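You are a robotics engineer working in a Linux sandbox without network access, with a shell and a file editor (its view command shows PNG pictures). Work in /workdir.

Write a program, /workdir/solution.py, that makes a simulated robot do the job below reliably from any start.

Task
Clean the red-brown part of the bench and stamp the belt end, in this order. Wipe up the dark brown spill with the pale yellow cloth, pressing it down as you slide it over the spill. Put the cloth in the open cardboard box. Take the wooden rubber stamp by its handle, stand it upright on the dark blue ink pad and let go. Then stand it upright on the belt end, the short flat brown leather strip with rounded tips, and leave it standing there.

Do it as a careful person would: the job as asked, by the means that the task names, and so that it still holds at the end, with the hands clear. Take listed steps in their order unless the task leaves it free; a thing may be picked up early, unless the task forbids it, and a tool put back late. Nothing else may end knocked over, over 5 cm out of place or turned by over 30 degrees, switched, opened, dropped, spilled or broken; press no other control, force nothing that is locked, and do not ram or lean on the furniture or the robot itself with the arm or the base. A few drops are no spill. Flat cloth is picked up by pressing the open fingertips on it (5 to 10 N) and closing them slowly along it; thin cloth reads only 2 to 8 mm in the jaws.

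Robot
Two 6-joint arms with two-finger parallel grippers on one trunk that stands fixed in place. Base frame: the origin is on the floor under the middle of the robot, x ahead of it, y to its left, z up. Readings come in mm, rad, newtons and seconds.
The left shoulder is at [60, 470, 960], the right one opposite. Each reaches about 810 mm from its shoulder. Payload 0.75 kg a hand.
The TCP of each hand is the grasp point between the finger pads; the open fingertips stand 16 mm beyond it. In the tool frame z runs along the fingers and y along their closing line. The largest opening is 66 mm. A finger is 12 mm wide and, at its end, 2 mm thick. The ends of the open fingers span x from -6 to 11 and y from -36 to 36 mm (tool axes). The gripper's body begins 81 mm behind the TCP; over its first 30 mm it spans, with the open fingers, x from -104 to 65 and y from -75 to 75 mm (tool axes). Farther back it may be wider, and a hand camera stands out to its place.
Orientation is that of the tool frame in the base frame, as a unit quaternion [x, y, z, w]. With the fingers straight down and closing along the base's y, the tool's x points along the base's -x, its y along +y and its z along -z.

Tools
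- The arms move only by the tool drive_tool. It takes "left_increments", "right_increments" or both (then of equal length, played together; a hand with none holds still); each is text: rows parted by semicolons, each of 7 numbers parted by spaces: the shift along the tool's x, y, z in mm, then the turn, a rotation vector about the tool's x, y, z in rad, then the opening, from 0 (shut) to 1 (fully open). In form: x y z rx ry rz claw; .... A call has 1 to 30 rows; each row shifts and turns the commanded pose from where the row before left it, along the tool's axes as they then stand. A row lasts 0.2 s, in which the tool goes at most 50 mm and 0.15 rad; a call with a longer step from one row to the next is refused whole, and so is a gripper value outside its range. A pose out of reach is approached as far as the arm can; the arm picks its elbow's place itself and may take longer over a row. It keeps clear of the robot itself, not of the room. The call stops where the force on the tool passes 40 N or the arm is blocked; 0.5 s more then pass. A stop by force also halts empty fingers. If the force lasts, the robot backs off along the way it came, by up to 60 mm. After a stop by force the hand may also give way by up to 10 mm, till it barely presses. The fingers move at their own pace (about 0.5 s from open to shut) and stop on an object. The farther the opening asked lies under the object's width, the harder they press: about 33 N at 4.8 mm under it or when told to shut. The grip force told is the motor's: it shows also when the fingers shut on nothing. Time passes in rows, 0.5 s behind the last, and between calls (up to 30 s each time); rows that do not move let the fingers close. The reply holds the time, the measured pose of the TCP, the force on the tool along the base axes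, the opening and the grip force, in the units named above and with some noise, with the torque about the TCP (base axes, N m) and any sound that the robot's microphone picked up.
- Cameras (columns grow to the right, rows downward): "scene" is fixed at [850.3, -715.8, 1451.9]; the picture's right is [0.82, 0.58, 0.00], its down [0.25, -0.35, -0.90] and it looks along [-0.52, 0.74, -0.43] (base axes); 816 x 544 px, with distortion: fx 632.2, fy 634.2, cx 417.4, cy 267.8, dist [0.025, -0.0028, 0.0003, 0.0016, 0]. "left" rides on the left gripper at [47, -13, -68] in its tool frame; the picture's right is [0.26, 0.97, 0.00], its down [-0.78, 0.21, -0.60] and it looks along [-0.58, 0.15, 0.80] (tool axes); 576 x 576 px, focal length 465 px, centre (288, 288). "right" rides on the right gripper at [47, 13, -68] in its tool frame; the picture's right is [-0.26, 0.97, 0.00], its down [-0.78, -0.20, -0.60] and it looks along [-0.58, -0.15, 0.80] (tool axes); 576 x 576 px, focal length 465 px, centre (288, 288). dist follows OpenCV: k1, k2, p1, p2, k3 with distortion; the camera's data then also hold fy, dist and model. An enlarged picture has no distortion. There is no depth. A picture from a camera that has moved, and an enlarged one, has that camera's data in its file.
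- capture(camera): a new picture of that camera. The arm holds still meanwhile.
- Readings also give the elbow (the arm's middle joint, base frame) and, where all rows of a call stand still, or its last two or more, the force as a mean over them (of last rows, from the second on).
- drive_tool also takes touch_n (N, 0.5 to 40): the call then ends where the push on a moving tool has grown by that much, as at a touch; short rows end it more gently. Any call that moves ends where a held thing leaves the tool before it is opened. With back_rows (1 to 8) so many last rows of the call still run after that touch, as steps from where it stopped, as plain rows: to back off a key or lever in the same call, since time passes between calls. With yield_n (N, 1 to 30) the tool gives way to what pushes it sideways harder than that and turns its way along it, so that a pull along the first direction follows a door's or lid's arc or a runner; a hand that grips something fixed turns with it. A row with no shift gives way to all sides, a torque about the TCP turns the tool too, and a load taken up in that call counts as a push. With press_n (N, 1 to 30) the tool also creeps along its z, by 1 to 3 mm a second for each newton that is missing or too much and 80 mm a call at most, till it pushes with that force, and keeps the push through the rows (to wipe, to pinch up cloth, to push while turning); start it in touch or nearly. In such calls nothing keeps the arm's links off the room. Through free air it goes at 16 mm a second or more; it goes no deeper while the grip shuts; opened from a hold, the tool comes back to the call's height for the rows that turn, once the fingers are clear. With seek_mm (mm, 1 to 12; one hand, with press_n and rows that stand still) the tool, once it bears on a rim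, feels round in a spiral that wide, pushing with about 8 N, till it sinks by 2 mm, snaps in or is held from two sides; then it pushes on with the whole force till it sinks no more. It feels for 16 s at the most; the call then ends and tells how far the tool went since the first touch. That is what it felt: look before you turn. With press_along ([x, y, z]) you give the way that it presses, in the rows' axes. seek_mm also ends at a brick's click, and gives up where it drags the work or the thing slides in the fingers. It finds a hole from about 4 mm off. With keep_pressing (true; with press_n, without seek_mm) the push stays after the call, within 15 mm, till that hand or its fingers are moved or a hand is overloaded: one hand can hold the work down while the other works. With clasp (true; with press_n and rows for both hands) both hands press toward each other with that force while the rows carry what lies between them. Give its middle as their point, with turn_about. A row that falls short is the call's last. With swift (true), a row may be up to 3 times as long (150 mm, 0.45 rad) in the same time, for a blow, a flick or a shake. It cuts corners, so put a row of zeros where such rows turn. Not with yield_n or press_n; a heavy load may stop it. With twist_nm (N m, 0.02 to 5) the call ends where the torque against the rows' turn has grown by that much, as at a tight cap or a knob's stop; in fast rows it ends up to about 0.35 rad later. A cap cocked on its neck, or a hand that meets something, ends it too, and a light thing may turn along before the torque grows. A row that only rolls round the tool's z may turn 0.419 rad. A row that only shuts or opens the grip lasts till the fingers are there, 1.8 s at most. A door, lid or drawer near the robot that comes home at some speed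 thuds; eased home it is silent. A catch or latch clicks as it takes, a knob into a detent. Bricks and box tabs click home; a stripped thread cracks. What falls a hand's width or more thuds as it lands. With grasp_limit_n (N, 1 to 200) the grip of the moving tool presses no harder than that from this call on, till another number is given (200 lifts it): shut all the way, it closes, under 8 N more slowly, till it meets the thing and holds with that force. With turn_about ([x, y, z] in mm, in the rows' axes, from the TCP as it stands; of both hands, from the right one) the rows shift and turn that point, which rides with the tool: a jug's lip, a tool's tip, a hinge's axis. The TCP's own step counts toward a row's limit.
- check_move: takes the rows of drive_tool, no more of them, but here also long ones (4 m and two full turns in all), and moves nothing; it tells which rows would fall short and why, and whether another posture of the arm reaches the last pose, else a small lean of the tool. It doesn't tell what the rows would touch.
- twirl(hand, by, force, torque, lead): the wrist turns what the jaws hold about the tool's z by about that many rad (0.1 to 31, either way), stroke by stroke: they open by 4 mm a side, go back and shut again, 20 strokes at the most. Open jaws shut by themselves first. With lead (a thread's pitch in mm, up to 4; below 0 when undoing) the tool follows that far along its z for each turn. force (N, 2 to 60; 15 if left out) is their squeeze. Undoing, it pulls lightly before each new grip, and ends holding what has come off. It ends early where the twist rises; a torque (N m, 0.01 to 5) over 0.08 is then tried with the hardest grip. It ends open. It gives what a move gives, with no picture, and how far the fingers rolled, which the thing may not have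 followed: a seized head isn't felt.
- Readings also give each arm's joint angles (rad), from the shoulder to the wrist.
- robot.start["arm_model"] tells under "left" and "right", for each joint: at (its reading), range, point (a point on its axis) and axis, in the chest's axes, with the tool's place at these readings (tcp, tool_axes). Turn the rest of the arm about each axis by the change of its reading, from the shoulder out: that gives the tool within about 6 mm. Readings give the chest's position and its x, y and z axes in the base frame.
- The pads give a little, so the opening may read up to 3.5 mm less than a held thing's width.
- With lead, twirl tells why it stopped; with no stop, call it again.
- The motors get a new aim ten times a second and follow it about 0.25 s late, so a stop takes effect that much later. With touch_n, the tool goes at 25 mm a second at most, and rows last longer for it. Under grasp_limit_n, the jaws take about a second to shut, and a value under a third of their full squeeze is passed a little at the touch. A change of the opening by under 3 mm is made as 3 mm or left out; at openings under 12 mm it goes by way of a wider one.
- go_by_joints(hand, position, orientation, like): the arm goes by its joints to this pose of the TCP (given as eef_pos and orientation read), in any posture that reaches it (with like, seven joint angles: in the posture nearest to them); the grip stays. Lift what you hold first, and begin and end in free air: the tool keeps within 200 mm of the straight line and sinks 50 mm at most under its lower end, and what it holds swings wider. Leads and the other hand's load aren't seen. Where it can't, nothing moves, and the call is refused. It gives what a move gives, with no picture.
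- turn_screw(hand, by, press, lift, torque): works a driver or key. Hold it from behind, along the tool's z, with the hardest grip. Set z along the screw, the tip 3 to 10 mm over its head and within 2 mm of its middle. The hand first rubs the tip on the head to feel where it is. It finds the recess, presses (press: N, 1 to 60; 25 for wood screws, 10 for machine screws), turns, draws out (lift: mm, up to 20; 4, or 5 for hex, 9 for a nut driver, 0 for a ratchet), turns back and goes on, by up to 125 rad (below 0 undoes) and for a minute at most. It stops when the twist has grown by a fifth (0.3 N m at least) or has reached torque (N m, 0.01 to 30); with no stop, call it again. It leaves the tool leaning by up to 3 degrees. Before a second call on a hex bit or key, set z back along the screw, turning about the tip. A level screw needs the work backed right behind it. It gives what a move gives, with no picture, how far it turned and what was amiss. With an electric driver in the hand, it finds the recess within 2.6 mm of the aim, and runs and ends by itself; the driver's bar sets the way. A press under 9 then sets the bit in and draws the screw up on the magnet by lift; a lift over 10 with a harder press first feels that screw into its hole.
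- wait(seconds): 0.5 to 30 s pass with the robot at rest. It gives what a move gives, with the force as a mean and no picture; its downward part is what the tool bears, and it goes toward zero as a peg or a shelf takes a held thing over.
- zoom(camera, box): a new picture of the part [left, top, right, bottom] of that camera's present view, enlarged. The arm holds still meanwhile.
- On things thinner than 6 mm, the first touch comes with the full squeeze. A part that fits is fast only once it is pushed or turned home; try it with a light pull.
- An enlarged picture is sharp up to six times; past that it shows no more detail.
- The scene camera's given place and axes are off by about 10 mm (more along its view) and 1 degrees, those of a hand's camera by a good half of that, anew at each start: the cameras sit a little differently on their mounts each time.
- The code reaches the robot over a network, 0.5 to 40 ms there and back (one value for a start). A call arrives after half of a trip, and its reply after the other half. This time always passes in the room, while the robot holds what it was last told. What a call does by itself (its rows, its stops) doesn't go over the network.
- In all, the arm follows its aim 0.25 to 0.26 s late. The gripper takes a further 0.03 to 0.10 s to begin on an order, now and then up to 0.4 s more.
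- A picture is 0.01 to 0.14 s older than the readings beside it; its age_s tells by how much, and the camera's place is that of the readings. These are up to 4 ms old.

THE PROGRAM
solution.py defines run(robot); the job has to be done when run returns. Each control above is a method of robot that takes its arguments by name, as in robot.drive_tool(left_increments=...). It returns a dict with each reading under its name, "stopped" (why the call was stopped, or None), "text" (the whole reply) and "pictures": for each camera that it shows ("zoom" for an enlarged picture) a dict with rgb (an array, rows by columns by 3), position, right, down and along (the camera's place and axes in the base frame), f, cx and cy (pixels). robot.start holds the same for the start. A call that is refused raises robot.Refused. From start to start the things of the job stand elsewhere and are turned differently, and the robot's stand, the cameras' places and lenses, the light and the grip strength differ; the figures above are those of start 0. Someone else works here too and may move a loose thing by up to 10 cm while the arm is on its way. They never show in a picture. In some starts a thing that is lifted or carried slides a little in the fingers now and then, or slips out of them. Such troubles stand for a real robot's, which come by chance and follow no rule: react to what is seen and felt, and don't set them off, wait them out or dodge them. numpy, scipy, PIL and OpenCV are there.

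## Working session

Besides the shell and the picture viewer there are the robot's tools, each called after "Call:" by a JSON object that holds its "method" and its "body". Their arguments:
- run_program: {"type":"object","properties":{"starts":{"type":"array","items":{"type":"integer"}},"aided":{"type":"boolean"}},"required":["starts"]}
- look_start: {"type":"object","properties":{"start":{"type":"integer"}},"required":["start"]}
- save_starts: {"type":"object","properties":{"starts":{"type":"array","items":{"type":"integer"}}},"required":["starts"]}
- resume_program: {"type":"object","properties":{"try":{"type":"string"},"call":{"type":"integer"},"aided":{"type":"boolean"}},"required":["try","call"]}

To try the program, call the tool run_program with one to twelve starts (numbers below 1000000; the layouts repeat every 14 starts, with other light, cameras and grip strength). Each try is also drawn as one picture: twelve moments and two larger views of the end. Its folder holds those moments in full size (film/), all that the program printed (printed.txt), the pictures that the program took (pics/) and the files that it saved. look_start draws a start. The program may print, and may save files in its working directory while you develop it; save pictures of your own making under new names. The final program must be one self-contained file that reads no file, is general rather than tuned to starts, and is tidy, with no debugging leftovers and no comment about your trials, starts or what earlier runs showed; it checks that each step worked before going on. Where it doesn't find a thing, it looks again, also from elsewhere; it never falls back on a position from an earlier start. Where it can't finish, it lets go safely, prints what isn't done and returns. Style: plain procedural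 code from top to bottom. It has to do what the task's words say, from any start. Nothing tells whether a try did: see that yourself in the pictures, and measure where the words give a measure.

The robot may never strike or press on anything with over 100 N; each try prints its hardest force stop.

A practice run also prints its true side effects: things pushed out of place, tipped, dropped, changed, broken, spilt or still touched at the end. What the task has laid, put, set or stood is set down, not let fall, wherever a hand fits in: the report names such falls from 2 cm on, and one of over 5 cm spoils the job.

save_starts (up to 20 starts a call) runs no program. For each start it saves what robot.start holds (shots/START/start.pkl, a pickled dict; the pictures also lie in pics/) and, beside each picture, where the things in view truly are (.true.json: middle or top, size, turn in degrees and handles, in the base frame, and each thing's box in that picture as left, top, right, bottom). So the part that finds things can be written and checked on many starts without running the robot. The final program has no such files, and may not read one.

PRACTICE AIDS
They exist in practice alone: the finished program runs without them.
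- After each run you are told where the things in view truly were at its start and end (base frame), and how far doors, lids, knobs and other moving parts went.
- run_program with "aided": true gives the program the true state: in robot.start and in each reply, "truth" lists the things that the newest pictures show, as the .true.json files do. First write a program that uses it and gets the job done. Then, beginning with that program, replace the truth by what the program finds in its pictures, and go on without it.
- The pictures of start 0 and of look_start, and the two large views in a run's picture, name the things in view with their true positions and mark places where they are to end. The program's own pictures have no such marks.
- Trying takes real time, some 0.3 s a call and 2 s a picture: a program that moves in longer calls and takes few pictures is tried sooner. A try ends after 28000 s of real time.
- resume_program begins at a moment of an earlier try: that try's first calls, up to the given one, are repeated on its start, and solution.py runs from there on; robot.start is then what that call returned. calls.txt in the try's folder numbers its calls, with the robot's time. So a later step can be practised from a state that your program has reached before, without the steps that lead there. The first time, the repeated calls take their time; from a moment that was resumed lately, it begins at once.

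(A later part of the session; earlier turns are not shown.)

```bash
cd /workdir/dev && cat p3_see.py p4_look.py
```

```text
# ---------------------------------------------------------------- finding the things

def plate(length, width, z, rounding=1.0):
    """Points round a level rectangle with rounded corners."""
    angles = np.radians(np.add.outer([0, 90, 180, 270], np.linspace(0, 90, 5)))
    centres = np.array([[1, 1], [-1, 1], [-1, -1], [1, -1]]) * [length / 2 - rounding, width / 2 - rounding]
    points = (centres[:, None] + rounding * np.dstack([np.cos(angles), np.sin(angles)])).reshape(-1, 2)
    return np.c_[points, np.full(len(points), z)]


def block(*limits):
    """Points all through a block with these limits in x, y and z."""
    steps = [np.linspace(low, high, int(np.ceil((high - low) / 10)) + 1) for low, high in limits]
    return np.stack(np.meshgrid(*steps), axis=-1).reshape(-1, 3)


def turned_piece(*profile):
    return np.vstack([plate(2 * radius, 2 * radius, z, radius) for z, radius in profile])


WOOD, WOOD_HUE = np.array([1.0, 0.575, 0.37]), 18.0
FARTHEST = 850.0                            # from the shoulder to a thing
GRID = 2                                    # the size of a cell of the map
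SEARCH = 40                                 # pixels to both sides of an outline in which it is looked for

# Each thing's size, the face by which it is searched for and that face's colour, the convex parts that it is
# fitted by and the colour that ends at their outline, and the least score of a true fit.
SHAPES = {
    "box": SimpleNamespace(
        size=(200, 140, 70), face=plate(198, 138, 70), colour="tan",
        parts=[plate(198, 138, 70)], rim="tan", score=0.52),
    "pad": SimpleNamespace(
        size=(90, 60, 14), face=plate(78.5, 48.5, 13), colour="blue",
        parts=[np.vstack([plate(88.5, 58.5, 2), plate(88.5, 58.5, 9.5), plate(85, 55, 13)])], rim="cool", score=0.55),
    "belt": SimpleNamespace(
        size=(160, 38, 4), face=plate(160, 38, 4, 13.5), colour="smooth",
        parts=[plate(160, 38, 4, 13.5)], rim="smooth", score=0.38),
    "stamp": SimpleNamespace(
        size=(62, 30, 78), face=plate(62, 30, 19), colour="tan",
        parts=[np.vstack([plate(62, 30, 4, 2), plate(62, 30, 19, 2)]), turned_piece((19, 8), (34, 6.5)),
               turned_piece((34, 6.5), (50, 8)), turned_piece((50, 8), (62, 14), (72, 13), (78, 4))],
        rim="tan", score=0.5),
}
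TOPS = {"pad": 13.0, "belt": 4.0}           # how high the stamp stands on them

# What has no fixed shape: its colour, the colour of its core, its least width in cells and the core's least area.
PATCHES = {"cloth": ("yellow", "yellow", 9, 1200), "spill": ("trace", "spill", 5, 80)}


def ramp(value, low, high):
    return np.clip((value - low) / (high - low), 0, 1).astype(np.float32)


def against_wood(layer, wooden):
    """The layer less what it is on the wood round about."""
    coarse = np.where(wooden, layer, np.median(layer[wooden]) if wooden.any() else 0)[8::16, 8::16]
    return layer - cv2.resize(median_filter(coarse, 13), layer.shape[::-1])


def describe(view, wood):
    """Adds maps of edges and colours to the view, after balancing its colours by that of the wood."""
    rgb = np.minimum(cv2.GaussianBlur(view.rgb * np.float32(WOOD * wood[0] / wood), (0, 0), 1.0), 255)
    red, green, blue = rgb.transpose(2, 0, 1)
    chroma = rgb.max(axis=2) - rgb.min(axis=2)
    hue = np.degrees(np.arctan2(1.732 * (green - blue), 2 * red - green - blue)) - WOOD_HUE
    wooden = (np.abs(hue) < 5) & (chroma > 45)
    wood_red = np.median(red[wooden]) if wooden.sum() > 2000 else wood[0]
    greenness = np.log((green + 5) / (red + 5) / WOOD[1])
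    tinge = [against_wood(np.log((channel + 5) / (red + 5)), wooden) for channel in (green, blue)]
    channels = np.dstack([np.log(rgb + 20), np.clip(hue, -15, 30) * ramp(chroma, 10, 40) / 25])
    slope = (cv2.Sobel(channels, -1, 1, 0) + 1j * cv2.Sobel(channels, -1, 0, 1)) / 8
    view.edges = np.complex64((slope ** 2).sum(axis=2) / ((np.abs(slope) ** 2).sum(axis=2) + 0.03 ** 2))
    grain = np.hypot(*(cv2.GaussianBlur(part, (0, 0), 3) for part in (view.edges.real, view.edges.imag)))
    view.colours = {
        "wood": ramp(np.abs(hue), 8, 5) * ramp(chroma, 15, 30),
        "smooth": ramp(grain, 0.18, 0.07) * ramp(np.abs(hue), 9, 5) * ramp(chroma, 20, 35),
        "tan": ramp(hue, 3, 8) * ramp(hue, 32, 24) * ramp(chroma, 15, 30),
        "blue": ramp(blue / (red + 5), 1.0, 1.3) * ramp(blue, 20, 35),
        "yellow": ramp(hue, 14, 19) * ramp(hue, 65, 55) * ramp(greenness, 0.32, 0.4) * ramp(red / wood_red, 0.3, 0.5),
        "spill": ramp(greenness, -0.25, -0.42) * ramp(np.abs(hue), 14, 10),
        "trace": ramp(tinge[0], -0.08, -0.15) * ramp(tinge[1], -0.22, -0.38) * ramp(np.abs(hue), 14, 10),
        "cool": ramp(blue / (red + 5), 0.55, 0.75),
        "reddish": ramp(np.abs(hue), 20, 14) * ramp(chroma, 10, 20)}
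    black = (red < 0.42 * wood_red) & (chroma < 0.2 * wood_red) & (view.colours["blue"] < 0.3)
    _, labels = cv2.connectedComponents(cv2.morphologyEx(black.astype(np.uint8), cv2.MORPH_OPEN, disc(21)))
    fingers = np.isin(labels, labels[:, [0, -1]]) & (labels > 0)
    view.clear = 1 - cv2.dilate(fingers.astype(np.float32), disc(9))
    return view


def merged(views, layers, z):
    """The mean of the views' layers on the level plane at z; it is 0 where no view shows the plane."""
    stacks = [np.float32(np.dstack([*maps, view.clear]) * view.clear[..., None]) for view, maps in zip(views, layers)]
    total = sum(from_above(view, stack, z, 1.0) for view, stack in zip(views, stacks))
    total = cv2.blur(total, (3, 3))[::GRID, ::GRID]
    return total[..., :-1] / np.maximum(total[..., -1:], 1)


def level_edges(view):
    """The view's edges with their directions as they run on a level plane."""
    rows, columns = np.indices(view.edges.shape)
    across = np.exp(0.5j * np.angle(view.edges))
    lines = np.dstack([across.real, across.imag, -across.real * columns - across.imag * rows])
    normals = lines @ view.lens @ view.axes.T
    return np.abs(view.edges) * np.exp(2j * np.arctan2(normals[..., 1], normals[..., 0]))


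def round_hull(pixels, points, step):
    """Evenly spaced points round the convex hull of the pixels, and the outward directions there."""
    order = cv2.convexHull(pixels.astype(np.float32), returnPoints=False)[:, 0]
    order = np.r_[order, order[0]]
    sides = np.diff(pixels[order], axis=0) @ [1, 1j]
    ends = np.r_[0, np.cumsum(np.linalg.norm(np.diff(points[order], axis=0), axis=1))]
    stops = np.arange(step / 2, ends[-1], step)
    between = np.array([np.interp(stops, ends, coordinate) for coordinate in points[order].T]).T
    return between, (-1j * sides / np.abs(sides))[np.searchsorted(ends, stops) - 1], pixels[order].astype(np.float32)


def balanced(outward):
    """Weights by which the short sides of an outline count as much as the long ones."""
    weights = 1 / (np.outer(outward, outward.conj()).real ** 8).sum(axis=1)
    return weights / weights.sum()


def likely_poses(rig, views, shape, z):
    """The poses on the bench at which the shape's face best matches the views' edges and colour."""
    layers = [(edges.real, edges.imag, view.colours[shape.colour]) for view in views for edges in [level_edges(view)]]
    maps = cv2.GaussianBlur(merged(views, layers, z + shape.face[0, 2]), (0, 0), 0.7)
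    half = int(np.hypot(*shape.size[:2]) / 4) + 3
    points, outward, hull = round_hull(shape.face[:, :2] / 2, shape.face[:, :2] / 2, 0.5)
    weights = balanced(outward)
    best, best_yaw = np.full(maps.shape[:2], -9.0), np.zeros(maps.shape[:2])
    for yaw in np.arange(0, np.pi, 2.5 / half):
        rotation, edges = turn(UP * yaw)[:2, :2], weights * (outward * np.exp(1j * yaw)) ** 2
        kernels = np.zeros((3, 2 * half + 1, 2 * half + 1), np.float32)
        for kernel, part in zip(kernels, (edges.real, edges.imag)):
            np.add.at(kernel, tuple(np.round(points @ rotation.T + half).astype(int).T[::-1]), part)
        cv2.fillConvexPoly(kernels[2], np.round(hull @ rotation.T + half).astype(np.int32), 1 / cv2.contourArea(hull))
        *outline, colour = [cv2.filter2D(maps[..., k], -1, kernels[k], borderType=cv2.BORDER_CONSTANT) for k in range(3)]
        match = (sum(outline) + 0.3 * colour) * ramp(colour, 0, 0.4)
        best_yaw[match > best], best = yaw, np.maximum(match, best)
    best[rig.inland < -45] = -9.0
    poses = []
    for _ in range(5):
        row, column = np.unravel_index(best.argmax(), best.shape)
        poses.append(standing([*MAP_CORNER + [GRID * column, GRID * row], z], best_yaw[row, column]))
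        cv2.circle(best, (int(column), int(row)), 6, -9.0, -1)
    return poses


def sample(layer, pixels):
    """The layer's values at pixels that are given as complex numbers."""
    return cv2.remap(layer, np.float32(pixels.real), np.float32(pixels.imag), cv2.INTER_LINEAR)


def evidence(view, shape, place, axes):
    """The points of the shape's outline that the view shows, their outward directions and weights, and how
    much the picture looks like that outline at each pixel's step along these directions."""
    parts = [place + part @ axes.T for part in shape.parts]
    if ((np.vstack(parts) - view.place) @ view.axes[:, 2]).min() < 20:
        return None
    hulls = [round_hull(project(view, part), part, sum(shape.size[:2]) / 50) for part in parts]
    points, outward = (np.concatenate(column) for column in list(zip(*hulls))[:2])
    pixels = project(view, points)
    outer = np.array([all(cv2.pointPolygonTest(hull, pixel, True) < 0.5 for _, _, hull in hulls)
                      for pixel in pixels.tolist()])
    points, outward = points[outer], outward[outer]
    lines = (pixels[outer] @ [1, 1j])[:, None] + outward[:, None] * np.arange(-SEARCH - 3, SEARCH + 4)
    edges = sample(view.edges.real, lines) + 1j * sample(view.edges.imag, lines)
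    colour, clear = sample(view.colours[shape.rim], lines), sample(view.clear, lines)[:, 3:-3]
    match = clear * (0.7 * (edges / outward[:, None] ** 2).real[:, 3:-3] + 0.3 * (colour[:, :-6] - colour[:, 6:]))
    shown = clear[:, SEARCH] > 0.9
    return (points[shown], outward[shown], balanced(outward)[shown], match[shown]) if shown.sum() > 5 else None


def share(views, colour, points, if_hidden=0.0):
    """How much of that colour the views show at the points."""
    seen = [(sample(view.colours[colour], pixels), sample(view.clear, pixels))
            for view in views for pixels in [(project(view, points) @ [1, 1j])[:, None]]]
    count = sum(clear.sum() for _, clear in seen)
    return sum((value * clear).sum() for value, clear in seen) / count if count > 6 else if_hidden


def fit(views, shape, place, axes, spread):
    """Shifts and turns the shape, by about the spread, till its outline lies best on the views."""
    chance = np.random.default_rng(0)
    for scale in (1, 0.6, 0.35, 0.2, 0.1, 0.05):
        changes = chance.normal(size=(600, 6)) * spread * scale
        changes[0] = 0
        scores, seen = np.zeros(len(changes)), [0.0]
        middle = place + axes[:, 2] * shape.size[2] / 2
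        for view, found in [(view, evidence(view, shape, place, axes)) for view in views]:
            if found:
                points, outward, weights, match = found
                moves = [*np.eye(3), *(np.cross(axis, points - middle) for axis in np.eye(3))]
                slopes = [(project(view, points + 0.01 * move) - project(view, points)) @ [1, 1j] for move in moves]
                shifts = changes @ (slopes / outward).real / 0.01
                match = gaussian_filter1d(match, 0.3 + min(0.25 * shifts.std(), 8), axis=1)
                steps = np.clip(np.round(shifts).astype(int) + SEARCH, 0, 2 * SEARCH)
                scores += match[np.arange(len(points)), steps] @ weights
                seen.append(weights.sum())
        change = changes[np.argsort(-scores, kind="stable")[:6]].mean(axis=0) if sum(seen) else np.zeros(6)
        place, axes = middle + change[:3] + turn(change[3:]) @ (place - middle), turn(change[3:]) @ axes
    x, y, z = shape.face.max(axis=0) * [0.8, 0.5, 1]
    inside = block((-x, x), (-y, y), (z, z))
    colour = share(views, shape.colour, place + inside @ axes.T, if_hidden=0.7)
    score = scores.max() / max(sum(seen), 0.2)
    return SimpleNamespace(place=place, axes=axes, score=score, seen=max(seen), colour=colour)


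def map_worktop(rig, views):
    """Notes for each place on the map how far inside the red-brown part of the bench it lies."""
    wood = np.uint8(colour_map(views, "wood", rig.bench) > 0.45)
    hull = cv2.convexHull(cv2.findNonZero(cv2.morphologyEx(wood, cv2.MORPH_OPEN, disc(15))))
    top = cv2.fillConvexPoly(np.zeros(wood.shape, np.uint8), hull, 1)
    rig.inland = GRID * (cv2.distanceTransform(top, cv2.DIST_L2, 3) - cv2.distanceTransform(1 - top, cv2.DIST_L2, 3))


def colour_map(views, colour, z):
    return merged(views, [[view.colours[colour]] for view in views], z)[..., 0]


def patches(mask, narrowest):
    """The mask's patches, numbered from 1, without what is narrower than so many cells."""
    mask = cv2.morphologyEx(np.uint8(mask), cv2.MORPH_CLOSE, disc(3))
    return cv2.connectedComponents(cv2.morphologyEx(mask, cv2.MORPH_OPEN, disc(narrowest)))[1]


def places_of(rig, mask):
    cells = np.argwhere(mask)[:, ::-1]
    return np.c_[MAP_CORNER + GRID * cells, np.full(len(cells), rig.bench)]


def standing(place, yaw):
    return np.array(place, float), turn(UP * yaw)


def without(views, rig, names):
    """The views with those things' pictures marked as hidden."""
    views = [SimpleNamespace(**{**vars(view), "clear": view.clear.copy()}) for view in views]
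    for name in set(names) & set(rig.things):
        thing, shape = rig.things[name], SHAPES[name]
        for part in shape.parts if name == "stamp" else [np.vstack([shape.face, shape.face * [1, 1, 0]])]:
            points = thing.place + part @ thing.axes.T
            for view in views:
                if ((points - view.place) @ view.axes[:, 2]).min() > 20:
                    hull = cv2.convexHull(np.int32(project(view, points)))
                    cv2.polylines(cv2.fillConvexPoly(view.clear, hull, 0), [hull], True, 0, 5)
    return views


def find_patch(rig, views, name):
    """The cloth or the spill, in reach and with wood round it: its middle and the places that it covers, or None."""
    colour, core, narrowest, least_area = PATCHES[name]
    views = without(views, rig, ["box", "stamp"])
    labels = patches((colour_map(views, colour, rig.bench) > 0.5) & (rig.inland > 4), narrowest)
    areas = np.bincount(labels.ravel(), (colour_map(views, core, rig.bench) * (labels > 0)).ravel()) * GRID ** 2
    for label in np.argsort(-areas)[:np.sum(areas > least_area)]:
        patch = np.uint8(labels == label)
        places, ring = places_of(rig, patch), places_of(rig, cv2.dilate(patch, disc(15)) > cv2.dilate(patch, disc(5)))
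        note("patch " + name, places.mean(axis=0), areas[label], share(views, "wood", ring))
        if np.linalg.norm(places.mean(axis=0) - rig.shoulder) < FARTHEST and share(views, "wood", ring) > 0.4:
            return SimpleNamespace(place=places.mean(axis=0), places=places)
    return None


def support(rig, place):
    """The height of what a thing at this place would stand on."""
    tops = [top for name, top in TOPS.items() if name in rig.things and np.all(
        np.abs((place - rig.things[name].place) @ rig.things[name].axes)[:2] < np.array(SHAPES[name].size[:2]) / 2)]
    return rig.bench + max(tops, default=0.0)


def refit(rig, views, name, place, axes, least_colour=0.4):
    """The thing as the views show it near that pose, or None."""
    shape = SHAPES[name]
    if name == "stamp":
        place = np.r_[place[:2], support(rig, place)]
    else:
        views = without(views, rig, ["stamp"])
    found = fit(views, shape, place, axes, np.array([2.5, 2.5, 0, 0, 0, 4 / shape.size[0]]))
    return found if found.score > shape.score and found.seen > 0.55 and found.colour > least_colour else None


def best_of(candidates):
    return max(filter(None, candidates), key=lambda thing: thing.score * np.sqrt(thing.seen), default=None)


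def search(rig, views, name):
    """The thing, wherever on the bench the views show it, or None."""
    if name in PATCHES:
        return find_patch(rig, views, name)
    levels = [0.0, TOPS["pad"]] if name == "stamp" and "pad" in rig.things else [0.0]
    poses = [pose for level in levels for pose in likely_poses(rig, views, SHAPES[name], rig.bench + level)]
    return best_of(refit(rig, views, name, *pose, least_colour=0.6) for pose in poses)


# ---------------------------------------------------------------- keeping clear

CLEAR = 115.0                               # how high over the bench the hand travels
CLOTH_CLEAR = 190.0                         # the same with the cloth hanging from it
LEAST_GAP = 6.0                             # between the hand and a thing that it isn't to touch


def finger(width, side):
    z = np.linspace(-65, TIP, 10)
    slices = zip(z, np.interp(z, [-40, TIP], [25, 5.5]), np.interp(z, [-65, TIP], [28, 2.5]))
    return np.vstack([block((3 - wide, 3 + wide), (width / 2, width / 2 + thick), (z, z))
                      for z, wide, thick in slices]) * [1, side, 1]


FINGERTIP = np.array([3.0, 0.0, TIP])
BODY = np.vstack([block((-20, 20), (-75, 75), (-90, -65)), block((35, 62), (-26, 0), (-90, -58)),
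                  block((-104, 65), (-25, 25), (-116, -81)), block((-45, 45), (-45, 45), (-200, -116))[::3]])


def hand_points(width):
    return np.vstack([finger(width, 1), finger(width, -1), BODY])


def gap_to(rig, names, points):
    """How near the points come to these things; the box is hollow."""
    gap = np.inf
    for name in set(names) & set(rig.things):
        local = (points - rig.things[name].place) @ rig.things[name].axes
        for length, width, height in [(62, 30, 20), (28, 28, 78)] if name == "stamp" else [SHAPES[name].size]:
            out = np.abs(local[:, :2]) - [length / 2, width / 2]
            aside = np.hypot(*np.maximum(out, 0).T) + (np.maximum(-out.max(axis=1), 0) if name == "box" else 0)
            gap = min(gap, np.hypot(aside, np.maximum(local[:, 2] - height, 0)).min(initial=np.inf))
    return gap


def posture(rig, tips, width, rolls=(0,), margin=22.0):
    """The plainest axes of the tool in which the fingertips reach all the points with the hand clear of
    the things: their cost, the gap that is left, and the axes."""
    hand, best = hand_points(width), (np.inf, -np.inf, None)
    for lean, swing, roll in product(range(0, 66, 3), (0, -15, 15, -30, 30, -45, 45, -60, 60), rolls):
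        cost = 0.3 * lean + 0.12 * abs(swing) + 0.08 * abs(roll)
        if cost >= best[0]:
            continue
        tool = turn(UP * np.radians(swing)) @ tool_axes(rig, np.mean(tips, axis=0), *np.radians([lean, roll]))
        tcps = np.array(tips) - tool @ FINGERTIP
        reach = max(stretch(rig, tcp, tool) for tcp in tcps)
        if reach <= FULL_STRETCH:
            points = hand @ tool.T
            low = points[points[:, 2] + tcps[:, 2].min() < rig.bench + CLEAR]
            gap = min(gap_to(rig, ["stamp", "box", "pad"], (tcps[:, None] + low).reshape(-1, 3)),
                      tcps[:, 2].min() + (BODY @ tool[2]).min() - rig.bench)
            cost += 2 * max(margin - gap, 0) + 0.5 * max(reach - EASY_STRETCH, 0)
            if gap >= LEAST_GAP and cost < best[0]:
                best = (cost, gap, tool)
    return best


def lifted(rig, tcp, tool, height):
    """The pose over this one in which all of the hand is that high over the bench; it leans as the reach asks."""
    tip, hand, outward = tcp + tool @ FINGERTIP, hand_points(OPENING), heading(bearing(rig, tcp))
    for lean, back in [(lean, 0) for lean in range(0, 31, 2)] + [(30, back) for back in range(10, 300, 10)]:
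        axes = turn(np.cross(outward, UP) * np.radians(lean)) @ tool
        at = tip - axes @ FINGERTIP - back * outward
        at[2] = max(at[2], rig.bench + height - (hand @ axes[2]).min())
        if in_reach(rig, at, axes):
            return at, axes
    raise GiveUp("a place is out of reach")


def rise(rig, height=CLEAR, step=20.0):
    tcp, tool = hand_pose(rig)
    if tcp[2] + (hand_points(OPENING) @ tool[2]).min() < rig.bench + height - 8:
        go(rig, *lifted(rig, tcp, tool, height), step)


def travel(rig, tcp, tool, height=CLEAR):
    """Goes up and across, till the hand is over the pose."""
    rise(rig, height)
    go(rig, *lifted(rig, tcp, tool, height))


# ---------------------------------------------------------------- looking

# Bearing from the shoulder, distance from it, height over the bench, lean and roll; angles in degrees.
TOUR = np.array([(-28, 290, 295, 0, 0), (-52, 300, 275, 0, -10), (-47, 430, 245, 0, 10), (-45, 520, 225, 25, 0),
                 (-35, 440, 215, 0, 50), (-18, 430, 235, -5, 0), (-30, 400, 205, 0, -35)])
TOUR_SHIFTS = [(0, 0, 0, 0, 0), (12, 20, 0, 10, -15), (-10, -10, -10, 4, 20)]
OPEN_PIXEL, CORNER_PIXEL = (290, 200), (85, 90)   # free in the picture with the hand open, and with it full


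def snap(rig):
    take_reading(rig, rig.robot.wait(seconds=0.5))
    return hand_view(rig, rig.robot.capture(camera="left")["pictures"]["left"])


def look(rig):
    return describe(snap(rig), rig.wood)


def tour_pose(rig, stop):
    tcp = rig.shoulder * [1, 1, 0] + stop[1] * heading(np.radians(stop[0])) + UP * (rig.bench + stop[2])
    return tcp, tool_axes(rig, tcp, *np.radians(stop[3:]))


def survey(rig, names):
    """Looks the bench over, and again from other places while one of these things is missing."""
    earlier = [] if rig.wood is not None else [hand_view(rig, rig.robot.start["pictures"]["left"])]
    missing = list(names)
    for shift in TOUR_SHIFTS:
        views = []
        for stop in TOUR + shift:
            travel(rig, *tour_pose(rig, stop))
            views.append(snap(rig))
        if rig.wood is None:
            earlier += views
            if not calibrate(rig, earlier):
                continue
            views = [describe(view, rig.wood) for view in earlier]
            map_worktop(rig, views)
        else:
            views = [describe(view, rig.wood) for view in views]
        for name in list(missing):
            rig.things.pop(name, None)
            found = search(rig, views, name)
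            if found:
                rig.things[name] = found
                missing.remove(name)
        if not missing:
            return
    raise GiveUp(f"not found: {', '.join(missing)}")


def look_at(rig, point, distance, pixel=OPEN_PIXEL, roll=0.0, height=CLEAR):
    """A view that has the point at that pixel, from about that far."""
    picture = rig.robot.start["pictures"]["left"]
    ray = rig.mount[1] @ [pixel[0] - picture["cx"], pixel[1] - picture["cy"], picture["f"]]
    hand = hand_points(OPENING)
    for lean in np.radians(np.arange(0, 60, 2)):
        tool = tool_axes(rig, point, lean, roll)
        along = tool @ ray / np.linalg.norm(ray)
        tcp = point - tool @ rig.mount[0] - distance * along
        tcp += along / along[2] * max(0, rig.bench + height - tcp[2] - (hand @ tool[2]).min())
        if in_reach(rig, tcp, tool):
            break
    travel(rig, tcp, tool, height)
    return look(rig)


def recognise(rig, view, name):
    """The thing in this view, where it was last seen or elsewhere, or None."""
    last = rig.things[name]
    if name in PATCHES:
        return find_patch(rig, [view], name)
    same = refit(rig, [view], name, last.place, last.axes)
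    return same if same and same.score > 0.85 * last.score else best_of([same, search(rig, [view], name)])


def locate(rig, name):
    """Looks at the thing from near by, till it is seen where it was seen before."""
    for attempt in range(5):
        last = rig.things[name]
        distance = {"box": 340, "belt": 290, "cloth": 280}.get(name, 250)
        found = recognise(rig, look_at(rig, last.place, distance, roll=(0, 0.4, -0.4)[attempt % 3]), name)
        note("locate " + name, found and found.place - last.place, found and np.array([getattr(found, k, 0) for k in ("score", "seen", "colour")], float))
        if not found:
            survey(rig, [name])
            continue
        rig.things[name] = found
        if np.linalg.norm(found.place - last.place) < 12:
            return found
    raise GiveUp(f"the {name} can't be made out")


def box_has_stayed(rig):
    """Whether the fixed camera still shows the box's edges where it showed them the last time."""
    box, face = rig.things["box"], SHAPES["box"].face
    earlier, rig.scene = rig.scene, rig.robot.capture(camera="scene")["pictures"]["scene"]
    before, now = (describe(make_view(picture, *camera_of(picture)), 200 * WOOD) for picture in (earlier, rig.scene))
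    hull = cv2.convexHull(np.int32(project(now, box.place + np.vstack([face, face * [1, 1, 0]]) @ box.axes.T)))
    inside = cv2.fillConvexPoly(np.zeros(now.edges.shape, np.uint8), hull, 1) > 0
    kept = np.vdot(before.edges[inside], now.edges[inside]).real / np.vdot(before.edges[inside], before.edges[inside]).real
    note("box kept", kept)
    return kept > 0.6
```

```bash
cd /workdir/dev && cat p5_job.py logwrap.py build.sh chk.py
```

```text
# ---------------------------------------------------------------- the cloth

PINCH_FORCE, WIPE_FORCE = 7.0, 8.0
LANE = 16.0                                 # between two strokes of the cloth


def let_go(rig, opening=1.0):
    rig.load = None
    work_claw(rig, np.linspace(rig.reading["left_width"] / OPENING + 0.08, opening, 5).clip(0, 1))


def free_hand(rig):
    """Lifts the empty hand clear of the things and opens it."""
    rise(rig)
    if rig.claw < 1:
        let_go(rig)


def cheapest(options):
    """Of options that are a cost, the gap that is left and a plan, the cheapest plan."""
    cost, gap, plan = min(options, key=lambda option: option[0], default=(0, 0, None))
    note("plan", cost, gap, *[value for value in (plan if type(plan) is tuple else [plan]) if np.size(value) < 10])
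    if gap < LEAST_GAP:
        raise GiveUp("there is no room for the hand, or the place is out of reach")
    return plan


def plan_pinch(rig, cloth):
    """Where the fingertips are to pinch the cloth, and the tool's axes there."""
    options = []
    for nearer in (0, 12, 24, 36):
        tip = cloth.place - nearer * heading(bearing(rig, cloth.place)) + 2 * UP
        cost, gap, tool = posture(rig, [tip, tip + 30 * UP], OPENING)
        options.append((cost + 0.4 * nearer, gap, (tip, tool)))
    return cheapest(options)


def pick_cloth(rig):
    """Pinches the cloth near its middle and lifts it."""
    for _ in range(6):
        free_hand(rig)
        tip, tool = plan_pinch(rig, locate(rig, "cloth"))
        tcp = tip - tool @ FINGERTIP
        travel(rig, tcp, tool)
        go(rig, tcp + 40 * UP, tool, 20)
        move(rig, tcp + 25 * UP, tool, within=5, step=20)
        under = share([look(rig)], "yellow", tip + plate(40, 40, 0, 20))
        note("under", under)
        if under < 0.45:
            continue
        go(rig, tcp + 3 * UP, tool, 6)
        work_claw(rig, [1] * 12, **pressing(rig, PINCH_FORCE))
        work_claw(rig, [*np.linspace(0.95, 0, 15), 0, 0, 0], **pressing(rig, PINCH_FORCE))
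        note("pinched", hand_pose(rig)[0] - tcp)
        rise(rig, CLOTH_CLEAR, 15)
        if jaws_hold(rig, "cloth"):
            rig.load, rig.came_from = "cloth", (tip, 0.0)
            return
    raise GiveUp("the cloth can't be picked up")


def strokes(places, angle, beyond):
    """A path over the places, to and fro at that angle, that goes so far beyond them."""
    along, across = heading(angle), heading(angle + np.pi / 2)
    ahead, aside = places @ along, places @ across
    half = max(np.ptp(aside) / 2 + min(beyond - 8, 0), 4)
    path = []
    for k, lane in enumerate((aside.min() + aside.max()) / 2 + np.linspace(-half, half, int(2 * half / LANE) + 2)):
        near = ahead[np.abs(aside - lane) <= max(LANE, np.abs(aside - lane).min())]
        ends = (near.min() + near.max()) / 2 + np.array([1, -1]) * max(np.ptp(near) / 2 + beyond, 14) * (-1) ** k
        path += [end * along + lane * across + UP * (places[0, 2] + 3) for end in ends]


def plan_wipe(rig, places, angle):
    """The fingertips' path, as wide as the things round the places allow, and the tool's axes on it."""
    options = []
    for beyond in (16, 4, -8, -20):
        path = strokes(places, angle, beyond)
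        rolls = sorted(range(-90, 91, 15), key=abs)
        cost, gap, tool = posture(rig, np.vstack([path, (path[:2].mean(axis=0), path[-2:].mean(axis=0))]), 3.0, rolls)
        options.append((cost - 1.2 * beyond, gap, (path, tool)))
        note("wipe option", beyond, cost, gap)
        if gap > 14:
            break
    return cheapest(options)


def wipe(rig, places, angle):
    """Presses the cloth down and slides it over the places; returns whether it got to the end."""
    path, tool = plan_wipe(rig, places, angle)
    tcps = path - tool @ FINGERTIP
    travel(rig, tcps[0], tool, CLOTH_CLEAR)
    go(rig, tcps[0] + 25 * UP, tool, 20)
    go(rig, tcps[0] + 5 * UP, tool, 6)
    work_claw(rig, [0] * 10, **pressing(rig, WIPE_FORCE))
    level = UP * (hand_pose(rig)[0][2] - tcps[0][2])
    stopped = follow(rig, [(tcp + level, tool) for tcp in tcps[1:]], 10, **pressing(rig, WIPE_FORCE))
    note("wiped", level[2], hand_pose(rig)[0] - tcps[-1])
    spy(rig, tcps[0])
    rise(rig, CLOTH_CLEAR)
    return not stopped


def left_of_spill(rig):
    """The places at and round the spill that are still tinged by it; all of them if they can't be seen."""
    spill = rig.things["spill"]
    for roll, distance in [(0, 330), (0.7, 380), (-0.7, 380), (1.4, 400)]:
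        view = look_at(rig, spill.place, distance, CORNER_PIXEL, roll, CLOTH_CLEAR)
        views = without([view], rig, ["box", "stamp"])
        shown = places_of(rig, colour_map(views, "reddish", rig.bench) > 0.5)
        part = np.mean(cdist(spill.places, shown).min(axis=1, initial=np.inf) < GRID)
        places = places_of(rig, patches(colour_map(views, "trace", rig.bench) > 0.5, 3))
        places = places[cdist(places, spill.places).min(axis=1) < 25]
        note("left", part, len(places) * GRID ** 2)
        if part > 0.95:
            return places
    return spill.places


def wipe_up(rig):
    """Wipes over all of the spill twice, and then over whatever still shows of it."""
    spill = rig.things["spill"]
    places, passes = spill.places, 0
    for attempt in range(10):
        with suppress(Slipped):
            if not rig.load:
                pick_cloth(rig)
            passes += wipe(rig, places, bearing(rig, spill.place) + attempt % 2 * np.pi / 2)
            if passes >= 2:
                places = left_of_spill(rig)
                if len(places) * GRID ** 2 <= 25:
                    return
    raise GiveUp("some of the spill still shows")


def lay_cloth_down(rig, place):
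    tip = place + 20 * UP
    tool = cheapest([posture(rig, [tip], 36.0)])
    travel(rig, tip - tool @ FINGERTIP, tool, CLOTH_CLEAR)
    go(rig, tip - tool @ FINGERTIP, tool, 15)
    let_go(rig, 0.55)
    rig.things["cloth"].place = place
    free_hand(rig)


def plan_drop(rig, box):
    """The pose in which the fingers are as deep in the box, and as near its middle, as the hand allows."""
    options = []
    for nearer, height in product((0, 12, 24), (50, 62, 74, 86, 98)):
        tip = box.place - nearer * heading(bearing(rig, box.place)) + height * UP
        cost, gap, tool = posture(rig, [tip], 36.0, margin=18.0)
        options.append((cost + 0.5 * nearer + 0.5 * height, gap, (tip, tool)))
    tip, tool = cheapest(options)
    return tip - tool @ FINGERTIP, tool


def lower_into_box(rig):
    """Carries the cloth to the box, after it if it has been moved, and lets it go there; returns whether it did."""
    for _ in range(3):
        box = rig.things["box"]
        tcp, tool = plan_drop(rig, box)
        travel(rig, tcp, tool, CLOTH_CLEAR)
        take_reading(rig, rig.robot.wait(seconds=1.0))
        if box_has_stayed(rig):
            go(rig, tcp + 12 * UP, tool, 12)
            move(rig, tcp, tool, within=7, step=5)
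            note("down", hand_pose(rig)[0] - tcp)
            spy(rig, box.place + 70 * UP, 170)
            let_go(rig, 0.55)
            rig.things["cloth"].place = box.place
            rise(rig, CLEAR + 30)
            return True
        found = recognise(rig, look_at(rig, box.place, 520, (105, 115), height=CLOTH_CLEAR), "box")
        note("box again", found and found.place - box.place, found and found.score)
        if not found:
            break
        rig.things["box"] = found
    lay_cloth_down(rig, rig.came_from[0])
    locate(rig, "box")
    return False


def cloth_in_box(rig):
    """Whether the cloth shows inside the box, and none of it on the bench round where it left the hand."""
    free_hand(rig)
    for name, distance, roll in [("cloth", 330, 0), ("box", 420, 0.6), ("box", 420, -0.6)]:
        view = look_at(rig, rig.things[name].place + 35 * UP, distance, roll=roll)
        box = rig.things["box"] = recognise(rig, view, "box") or rig.things["box"]
        inside = share([view], "yellow", box.place + block((-85, 85), (-55, 55), (66, 66)) @ box.axes.T)
        outside = find_patch(rig, [view], "cloth")
        note("in box", inside, outside and outside.place)
        if outside:
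            rig.things["cloth"] = outside
            return False
        if inside > 0.03:
            return True
    return False


def stow_cloth(rig):
    for _ in range(5):
        with suppress(Slipped):
            if not rig.load:
                pick_cloth(rig)
            lower_into_box(rig)
        if cloth_in_box(rig):
            return
    raise GiveUp("the cloth doesn't lie in the box")


# ---------------------------------------------------------------- the stamp

GRIP = np.array([2.5, 0.0, 0.0])            # where the handle lies between the fingers
GRIP_HEIGHT = 56.0                          # over the stamp's sole
SKEW = -0.26                                # turned so from the closing line, the stamp lies across the picture
CARRY = 30.0                                # the sole's height over the bench on the way
SET_FORCE = 4.0
SLACK = {"pad": (9.0, 9.0, 0.3), "belt": (12.0, 4.5, 0.15)}   # along, across and in turn


def yaw_of(axes):
    return np.arctan2(axes[1, 0], axes[0, 0])


def roll_of(rig, tcp, tool):
    return wrap(bearing(rig, tcp) + np.pi - yaw_of(tool), 2 * np.pi)


def stands_on(rig, name):
    stamp, target = rig.things["stamp"], rig.things[name]
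    off = [*((stamp.place - target.place) @ target.axes)[:2], wrap(yaw_of(stamp.axes) - yaw_of(target.axes), np.pi)]
    note("off " + name, np.array(off), stamp.score, target.score)
    return np.all(np.abs(off) <= SLACK[name])


def goal_on(rig, name):
    return rig.things[name].place + TOPS[name] * UP, yaw_of(rig.things[name].axes)


def hand_for(rig, held, place, yaw, roll=0.0):
    """The hand's pose in which the stamp that it holds so stands at the place; of the two, the one in reach
    that is nearer to this roll."""
    tools = [turn(UP * (yaw + flip)) @ held[1].T for flip in (0, np.pi)]
    return min([(place - tool @ held[0], tool) for tool in tools], key=lambda pose: (
        stretch(rig, *pose) > FULL_STRETCH, abs(roll_of(rig, *pose) - roll)))


def plan_grip(rig, stamp, name):
    """The tool's axes for taking the stamp, such that it can be stood on that thing."""
    options, hand = [], hand_points(OPENING)
    for lean, roll in product(np.radians(np.arange(0, 45, 3)), np.radians(np.arange(-100, 101, 10))):
        tool = tool_axes(rig, stamp.place, lean, roll)
        tcp = stamp.place + GRIP_HEIGHT * UP - tool @ GRIP
        there = hand_for(rig, (tool.T @ (stamp.place - tcp), tool.T @ stamp.axes), *goal_on(rig, name))
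        if all(in_reach(rig, at + 20 * UP, axes) for at, axes in [(tcp, tool), there]):
            gap = min(gap_to(rig, ["box"], at + hand @ axes.T) for at, axes in [(tcp, tool), there])
            skew = wrap(yaw_of(tool) + np.pi / 2 - yaw_of(stamp.axes) - SKEW, np.pi)
            cost = 6 * lean + 6 * skew ** 2 + 0.3 * (roll ** 2 + roll_of(rig, *there) ** 2) + 0.2 * max(20 - gap, 0)
            options.append((cost, gap, tool))
    return cheapest(options)


def take_stamp(rig, name):
    """Grips the stamp's handle, looking at it on the way down; returns whether it did."""
    stamp = rig.things["stamp"]
    tool = plan_grip(rig, stamp, name)
    travel(rig, stamp.place + (GRIP_HEIGHT + 60) * UP, tool, stamp.place[2] - rig.bench + 105)
    for above, within in [(20, 4), (0, 2)]:
        found = refit(rig, [look(rig)], "stamp", stamp.place, stamp.axes)
        note("stamp at", above, found and found.place - stamp.place, found and found.score, found and found.seen)
        if not found:
            return False
        stamp = rig.things["stamp"] = found
        move(rig, stamp.place + (GRIP_HEIGHT + above) * UP - tool @ GRIP, tool, within, 12)
    work_claw(rig, [0.7, 0.55, 0.45, 0, 0])
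    tcp, tool = hand_pose(rig)
    rig.held = (tool.T @ (stamp.place - tcp), tool.T @ stamp.axes)
    note("gripped", rig.held[0])
    if jaws_hold(rig, "stamp"):
        rig.load = "stamp"
    else:
        let_go(rig)
    return rig.load is not None


def see_held(rig):
    """Notes how the stamp lies in the fingers; returns the view."""
    view = look(rig)
    tcp, tool = hand_pose(rig)
    found = fit([view], SHAPES["stamp"], tcp + tool @ rig.held[0], tool @ rig.held[1],
                np.array([1.5, 1.5, 2.5, 0.04, 0.04, 0.06]))
    note("held", tool.T @ (found.place - tcp) - rig.held[0], np.degrees(turn_between(tool @ rig.held[1], found.axes)),
         found.score, found.seen)
    if found.score > 0.4:
        rig.held = (tool.T @ (found.place - tcp), tool.T @ found.axes)
    rig.things["stamp"].place, rig.things["stamp"].axes = tcp + tool @ rig.held[0], tool @ rig.held[1]
    return view


def carry(rig, place, yaw):
    """Carries the stamp low over the bench till it hangs over the place."""
    tcp, tool = hand_pose(rig)
    sole = tcp + tool @ rig.held[0]
    there, axes = hand_for(rig, rig.held, place, yaw)
    height = rig.bench + CARRY
    if gap_to(rig, ["box"], np.linspace(sole, place, 30)) < 45:
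        height += SHAPES["box"].size[2] - 10
    start, end = tcp + UP * (height - sole[2]), there + UP * (height - place[2])
    half = (start + end) / 2
    half_roll = (roll_of(rig, end, axes) - roll_of(rig, start, tool)) / 2
    go(rig, start, tool, 8)
    go(rig, half, turn(UP * (bearing(rig, half) - bearing(rig, start) - half_roll)) @ tool, 18)
    go(rig, end, axes, 18)


def hang_over(rig, place, yaw, above):
    tcp, tool = hand_for(rig, rig.held, place, yaw, roll_of(rig, *hand_pose(rig)))
    if above:
        move(rig, tcp + above * UP, tool, within=2, step=8)
    else:
        go(rig, tcp, tool, 3)
    note("hover", hand_pose(rig)[0] - tcp)


def has_stayed(rig, view, name):
    """Whether what shows of that thing round the stamp lies where the thing was last seen."""
    last = rig.things[name]
    found = fit(without([view], rig, ["stamp"]), SHAPES[name], last.place, last.axes, np.array([2, 2, 2, 0, 0, 0.02]))
    note("target", found.place - last.place, found.score / last.score, found.seen, found.colour)
    return found.score > 0.68 * last.score and np.linalg.norm((found.place - last.place)[:2]) < 5


def set_down(rig, place, yaw, target=None):
    """Stands the stamp at the place, lets go and draws the hand up; returns False, still holding the stamp,
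    if the target isn't there any more."""
    carry(rig, place, yaw)
    for above in (16, 10):
        view = see_held(rig)
        if target and not has_stayed(rig, view, target):
            return False
        hang_over(rig, place, yaw, above)
    hang_over(rig, place, yaw, 0)
    work_claw(rig, [0] * 8, **pressing(rig, SET_FORCE))
    tcp, tool = hand_pose(rig)
    note("set", tcp + tool @ rig.held[0] - place)
    rig.things["stamp"].place, rig.things["stamp"].axes = standing(place, yaw_of(tool @ rig.held[1]))
    spy(rig, place + 30 * UP, 70)
    let_go(rig)
    rise(rig, place[2] - rig.bench + CLEAR, 12)
    return True


def seen_standing(rig, name):
    """Whether the view from over the stamp shows it standing on that thing."""
    view = look(rig)
    stamp = refit(rig, [view], "stamp", rig.things["stamp"].place, rig.things["stamp"].axes)
    note("after stamp", stamp and stamp.place - rig.things["stamp"].place, stamp and stamp.score, stamp and stamp.seen)
    if stamp:
        rig.things["stamp"] = stamp
    return stamp and has_stayed(rig, view, name) and stands_on(rig, name)


def stand_stamp_on(rig, name):
    """If the thing seems to be gone from under the stamp, the stamp is put back and the thing is looked for."""
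    doubted = np.full(3, np.inf)
    for _ in range(6):
        free_hand(rig)
        stamp, target = locate(rig, "stamp"), locate(rig, name)
        if stands_on(rig, name):
            return
        rig.came_from = stamp.place, yaw_of(stamp.axes)
        confirmed = np.linalg.norm(target.place - doubted) < 4
        with suppress(Slipped):
            if not take_stamp(rig, name):
                continue
            if not set_down(rig, *goal_on(rig, name), target=None if confirmed else name):
                doubted = target.place
                set_down(rig, *rig.came_from)
            elif seen_standing(rig, name):
                return
    raise GiveUp(f"the stamp doesn't stand on the {name}")


# ---------------------------------------------------------------- the job

def withdraw(rig):
    """Puts down what the hand still holds and takes the hand away from the things."""
    with suppress(GiveUp, rig.robot.Refused):
        if rig.load == "cloth":
            lay_cloth_down(rig, rig.came_from[0])
        elif rig.load == "stamp":
            set_down(rig, *rig.came_from)
    with suppress(GiveUp, rig.robot.Refused):
        if rig.load:
            work_claw(rig, [0] * 30, **pressing(rig, SET_FORCE))
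            let_go(rig)
        free_hand(rig)
        travel(rig, *tour_pose(rig, TOUR[0]))


def run(robot):
    rig = make_rig(robot)
    to_do = ["wipe up the spill", "put the cloth in the box", "stand the stamp on the ink pad",
             "stand the stamp on the belt end"]
    try:
        survey(rig, ["stamp", "box", "pad", "belt", "cloth", "spill"])
        note("survey", rig.bench, *[thing.place for thing in rig.things.values()])
        wipe_up(rig)
        to_do.pop(0)
        stow_cloth(rig)
        to_do.pop(0)
        stand_stamp_on(rig, "pad")
        to_do.pop(0)
        stand_stamp_on(rig, "belt")
        print("The job is done.")
    except (GiveUp, robot.Refused) as trouble:
        print(f"Stopped: {trouble}. Not done: {'; '.join(to_do)}.")
    withdraw(rig)

# ---- development wrapper (not part of the final program) ----
import pickle as _pk, copy as _copy
_R = []
def _say(*a):
    print(*a, file=open('notes.txt', 'a'))
def note(tag, *values):
    r = _R[0]; o = [e[2] for e in r.log if 'left_width' in e[2]][-1]
    def f(v):
        if isinstance(v, np.ndarray) and v.shape == (3, 3):
            return 'lean %.0f yaw %.0f' % (np.degrees(np.arccos(-v[2, 2])), np.degrees(np.arctan2(-v[1, 0], -v[0, 0])))
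        return np.round(np.float64(v), 2).tolist() if isinstance(v, (np.ndarray, float, np.floating)) else v
    _say('#%d t%.0f' % (len(r.log) - 1, o['time']), tag, *[f(v) for v in values], '| w', o['left_width'], o['left_finger_force'], 'F', o['left_wrist_force'], (o.get('stopped') or '')[:60])
def spy(rig, p, half=130):
    c = rig.robot.start['pictures']['scene']; d = np.array(p) - c['position']; z = d @ c['along']
    u = c['cx'] + c['f'] * (d @ c['right']) / z; v = c['cy'] + c['f'] * (d @ c['down']) / z; h = half * c['f'] / z
    u = np.clip(u, 1.5 * h, 816 - 1.5 * h); v = np.clip(v, h, 544 - h)
    rig.robot.zoom(camera='scene', box=[int(u - 1.5 * h), int(v - h), int(u + 1.5 * h), int(v + h)])
class _Log:
    def __init__(s, r):
        s._r = r; s.start = r.start; s.Refused = r.Refused; s.log = [('start', {}, s._pack(r.start))]; s.states = {}
    def _pack(s, out):
        o = dict(out)
        o['pictures'] = {}
        for c, p in (out.get('pictures') or {}).items():
            q = dict(p); q['png'] = cv2.imencode('.png', np.ascontiguousarray(q.pop('rgb')[:, :, ::-1]))[1].tobytes(); o['pictures'][c] = q
        return o
    def __getattr__(s, n):
        f = getattr(s._r, n)
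        def g(**k):
            out = f(**k); s.log.append((n, k, s._pack(out)))
            if out.get('stopped'): [p('#%d STOPPED' % (len(s.log) - 1), out['stopped'][:110], out.get('left_wrist_force')) for p in (print, _say)]
            if n in ('capture', 'zoom') and _RIG:
                s.states[len(s.log) - 1] = _pk.dumps({a: b for a, b in vars(_RIG[0]).items() if a not in ('robot', 'reading', 'inland', 'scene')})
            return out
        return g
_run = run; _make_rig = make_rig; _RIG = []
def make_rig(robot):
    _RIG.append(_make_rig(robot)); return _RIG[-1]
def run(robot):
    r = _Log(robot); _R[:] = [r]; _RIG.clear()
    try:
        _run(r)
    finally:
        _pk.dump(r.log, open('log.pkl', 'wb')); _pk.dump((r.states, getattr(_RIG[0], 'inland', None)), open('states.pkl', 'wb'))
#!/bin/bash
# usage: build.sh part1 part2 ...  -> /workdir/solution.py
cd /workdir/dev; cat "$@" > ../solution.py; python -m py_compile ../solution.py && wc -l ../solution.py
# chk.py runs...: spill before / after (bench plane), stamp on pad, stamp on belt -> a.jpg
from off import *
m=module(*PARTS); m.note=lambda *a:0; ims=[];lab=[]
for run in sys.argv[1:]:
    L,at=replay(m,run); N=[l.split() for l in open(f'../runs/{run}/notes.txt')]
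    ids=[i for i,e in enumerate(L) if 'left' in e[2].get('pictures',{}) and i>0]
    rig,_=at(ids[-1]); sp=rig.things['spill'].place; t0=int([w for w in N if w[2]=='wiped'][-1][0][1:])
    def best(ii):
        B=None
        for i in ii:
            r=types.SimpleNamespace(**vars(rig)); r.reading=[o for n,k,o in L[:i+1] if 'left_eef_pos' in o][-1]
            v=m.hand_view(r,L[i][2]['pictures']['left']); im=m.from_above(v,v.rgb,rig.bench,.6,sp[:2]-72,np.array([144.,144]))
            f=im.astype(float); ok=((f[...,0]>70)&(f[...,1]<.72*f[...,0])).mean()-np.linalg.norm(v.place-sp)/5000
            if B is None or ok>B[0]: B=(ok,im)
        return B[1]
    ims+=[best(ids[:7]),best([i for i in ids if i>t0])]
    A=[int(w[0][1:]) for w in N if w[2]=='after']
    ims+=[L[i][2]['pictures']['left']['rgb'][:330,125:455] for i in (A[0],A[-1])] if A else [ims[-1]*0]*2; lab+=[run[9:]]*4
    g=lambda tag,k:[' '.join(w[k[0]:k[1]]) for w in N if ' '.join(w[2:]).startswith(tag)]
    print(run,'left',g('left',(3,5)),'stamp moved',g('locate stamp',(4,6))[:1],'inbox',g('in box',(4,5)),'kept',g('box kept',(4,5)),[' '.join(w[:4]) for w in N if 'SLIPPED' in w or 'STOPPED' in w or w[2]=='box' and w[3]=='again'])
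sheet(ims,'a.jpg',8,220,lab)
```

```bash
cd /workdir && grep -h "box kept\|box again" runs/015_start83/notes.txt; df -h . | tail -1; du -sh runs; ls runs | tail -12
```

```text
#56 t125 box kept 0.57 | w 2.0 31.8 F [-16.7, 17.8, -6.2] 
#59 t130 box again [1.75, 1.2, 0.0] 0.8 | w 2.0 32.7 F [-12.4, 4.2, -14.5] 
#62 t134 box kept 0.59 | w 2.0 32.1 F [-16.5, 17.8, -6.6] 
#65 t138 box again [0.41, 0.93, 0.0] 0.71 | w 2.0 32.4 F [-6.9, 0.4, -12.2] 
#68 t142 box kept 0.66 | w 2.0 31.6 F [-16.4, 16.3, -6.0] 
/dev/vda        252G  4.4G   77G   6% /
2.2G	runs
014_start41
014_start42
015_start43
015_start44
015_start45
015_start47
015_start48
015_start54
015_start55
015_start69
015_start83
015_start97
```

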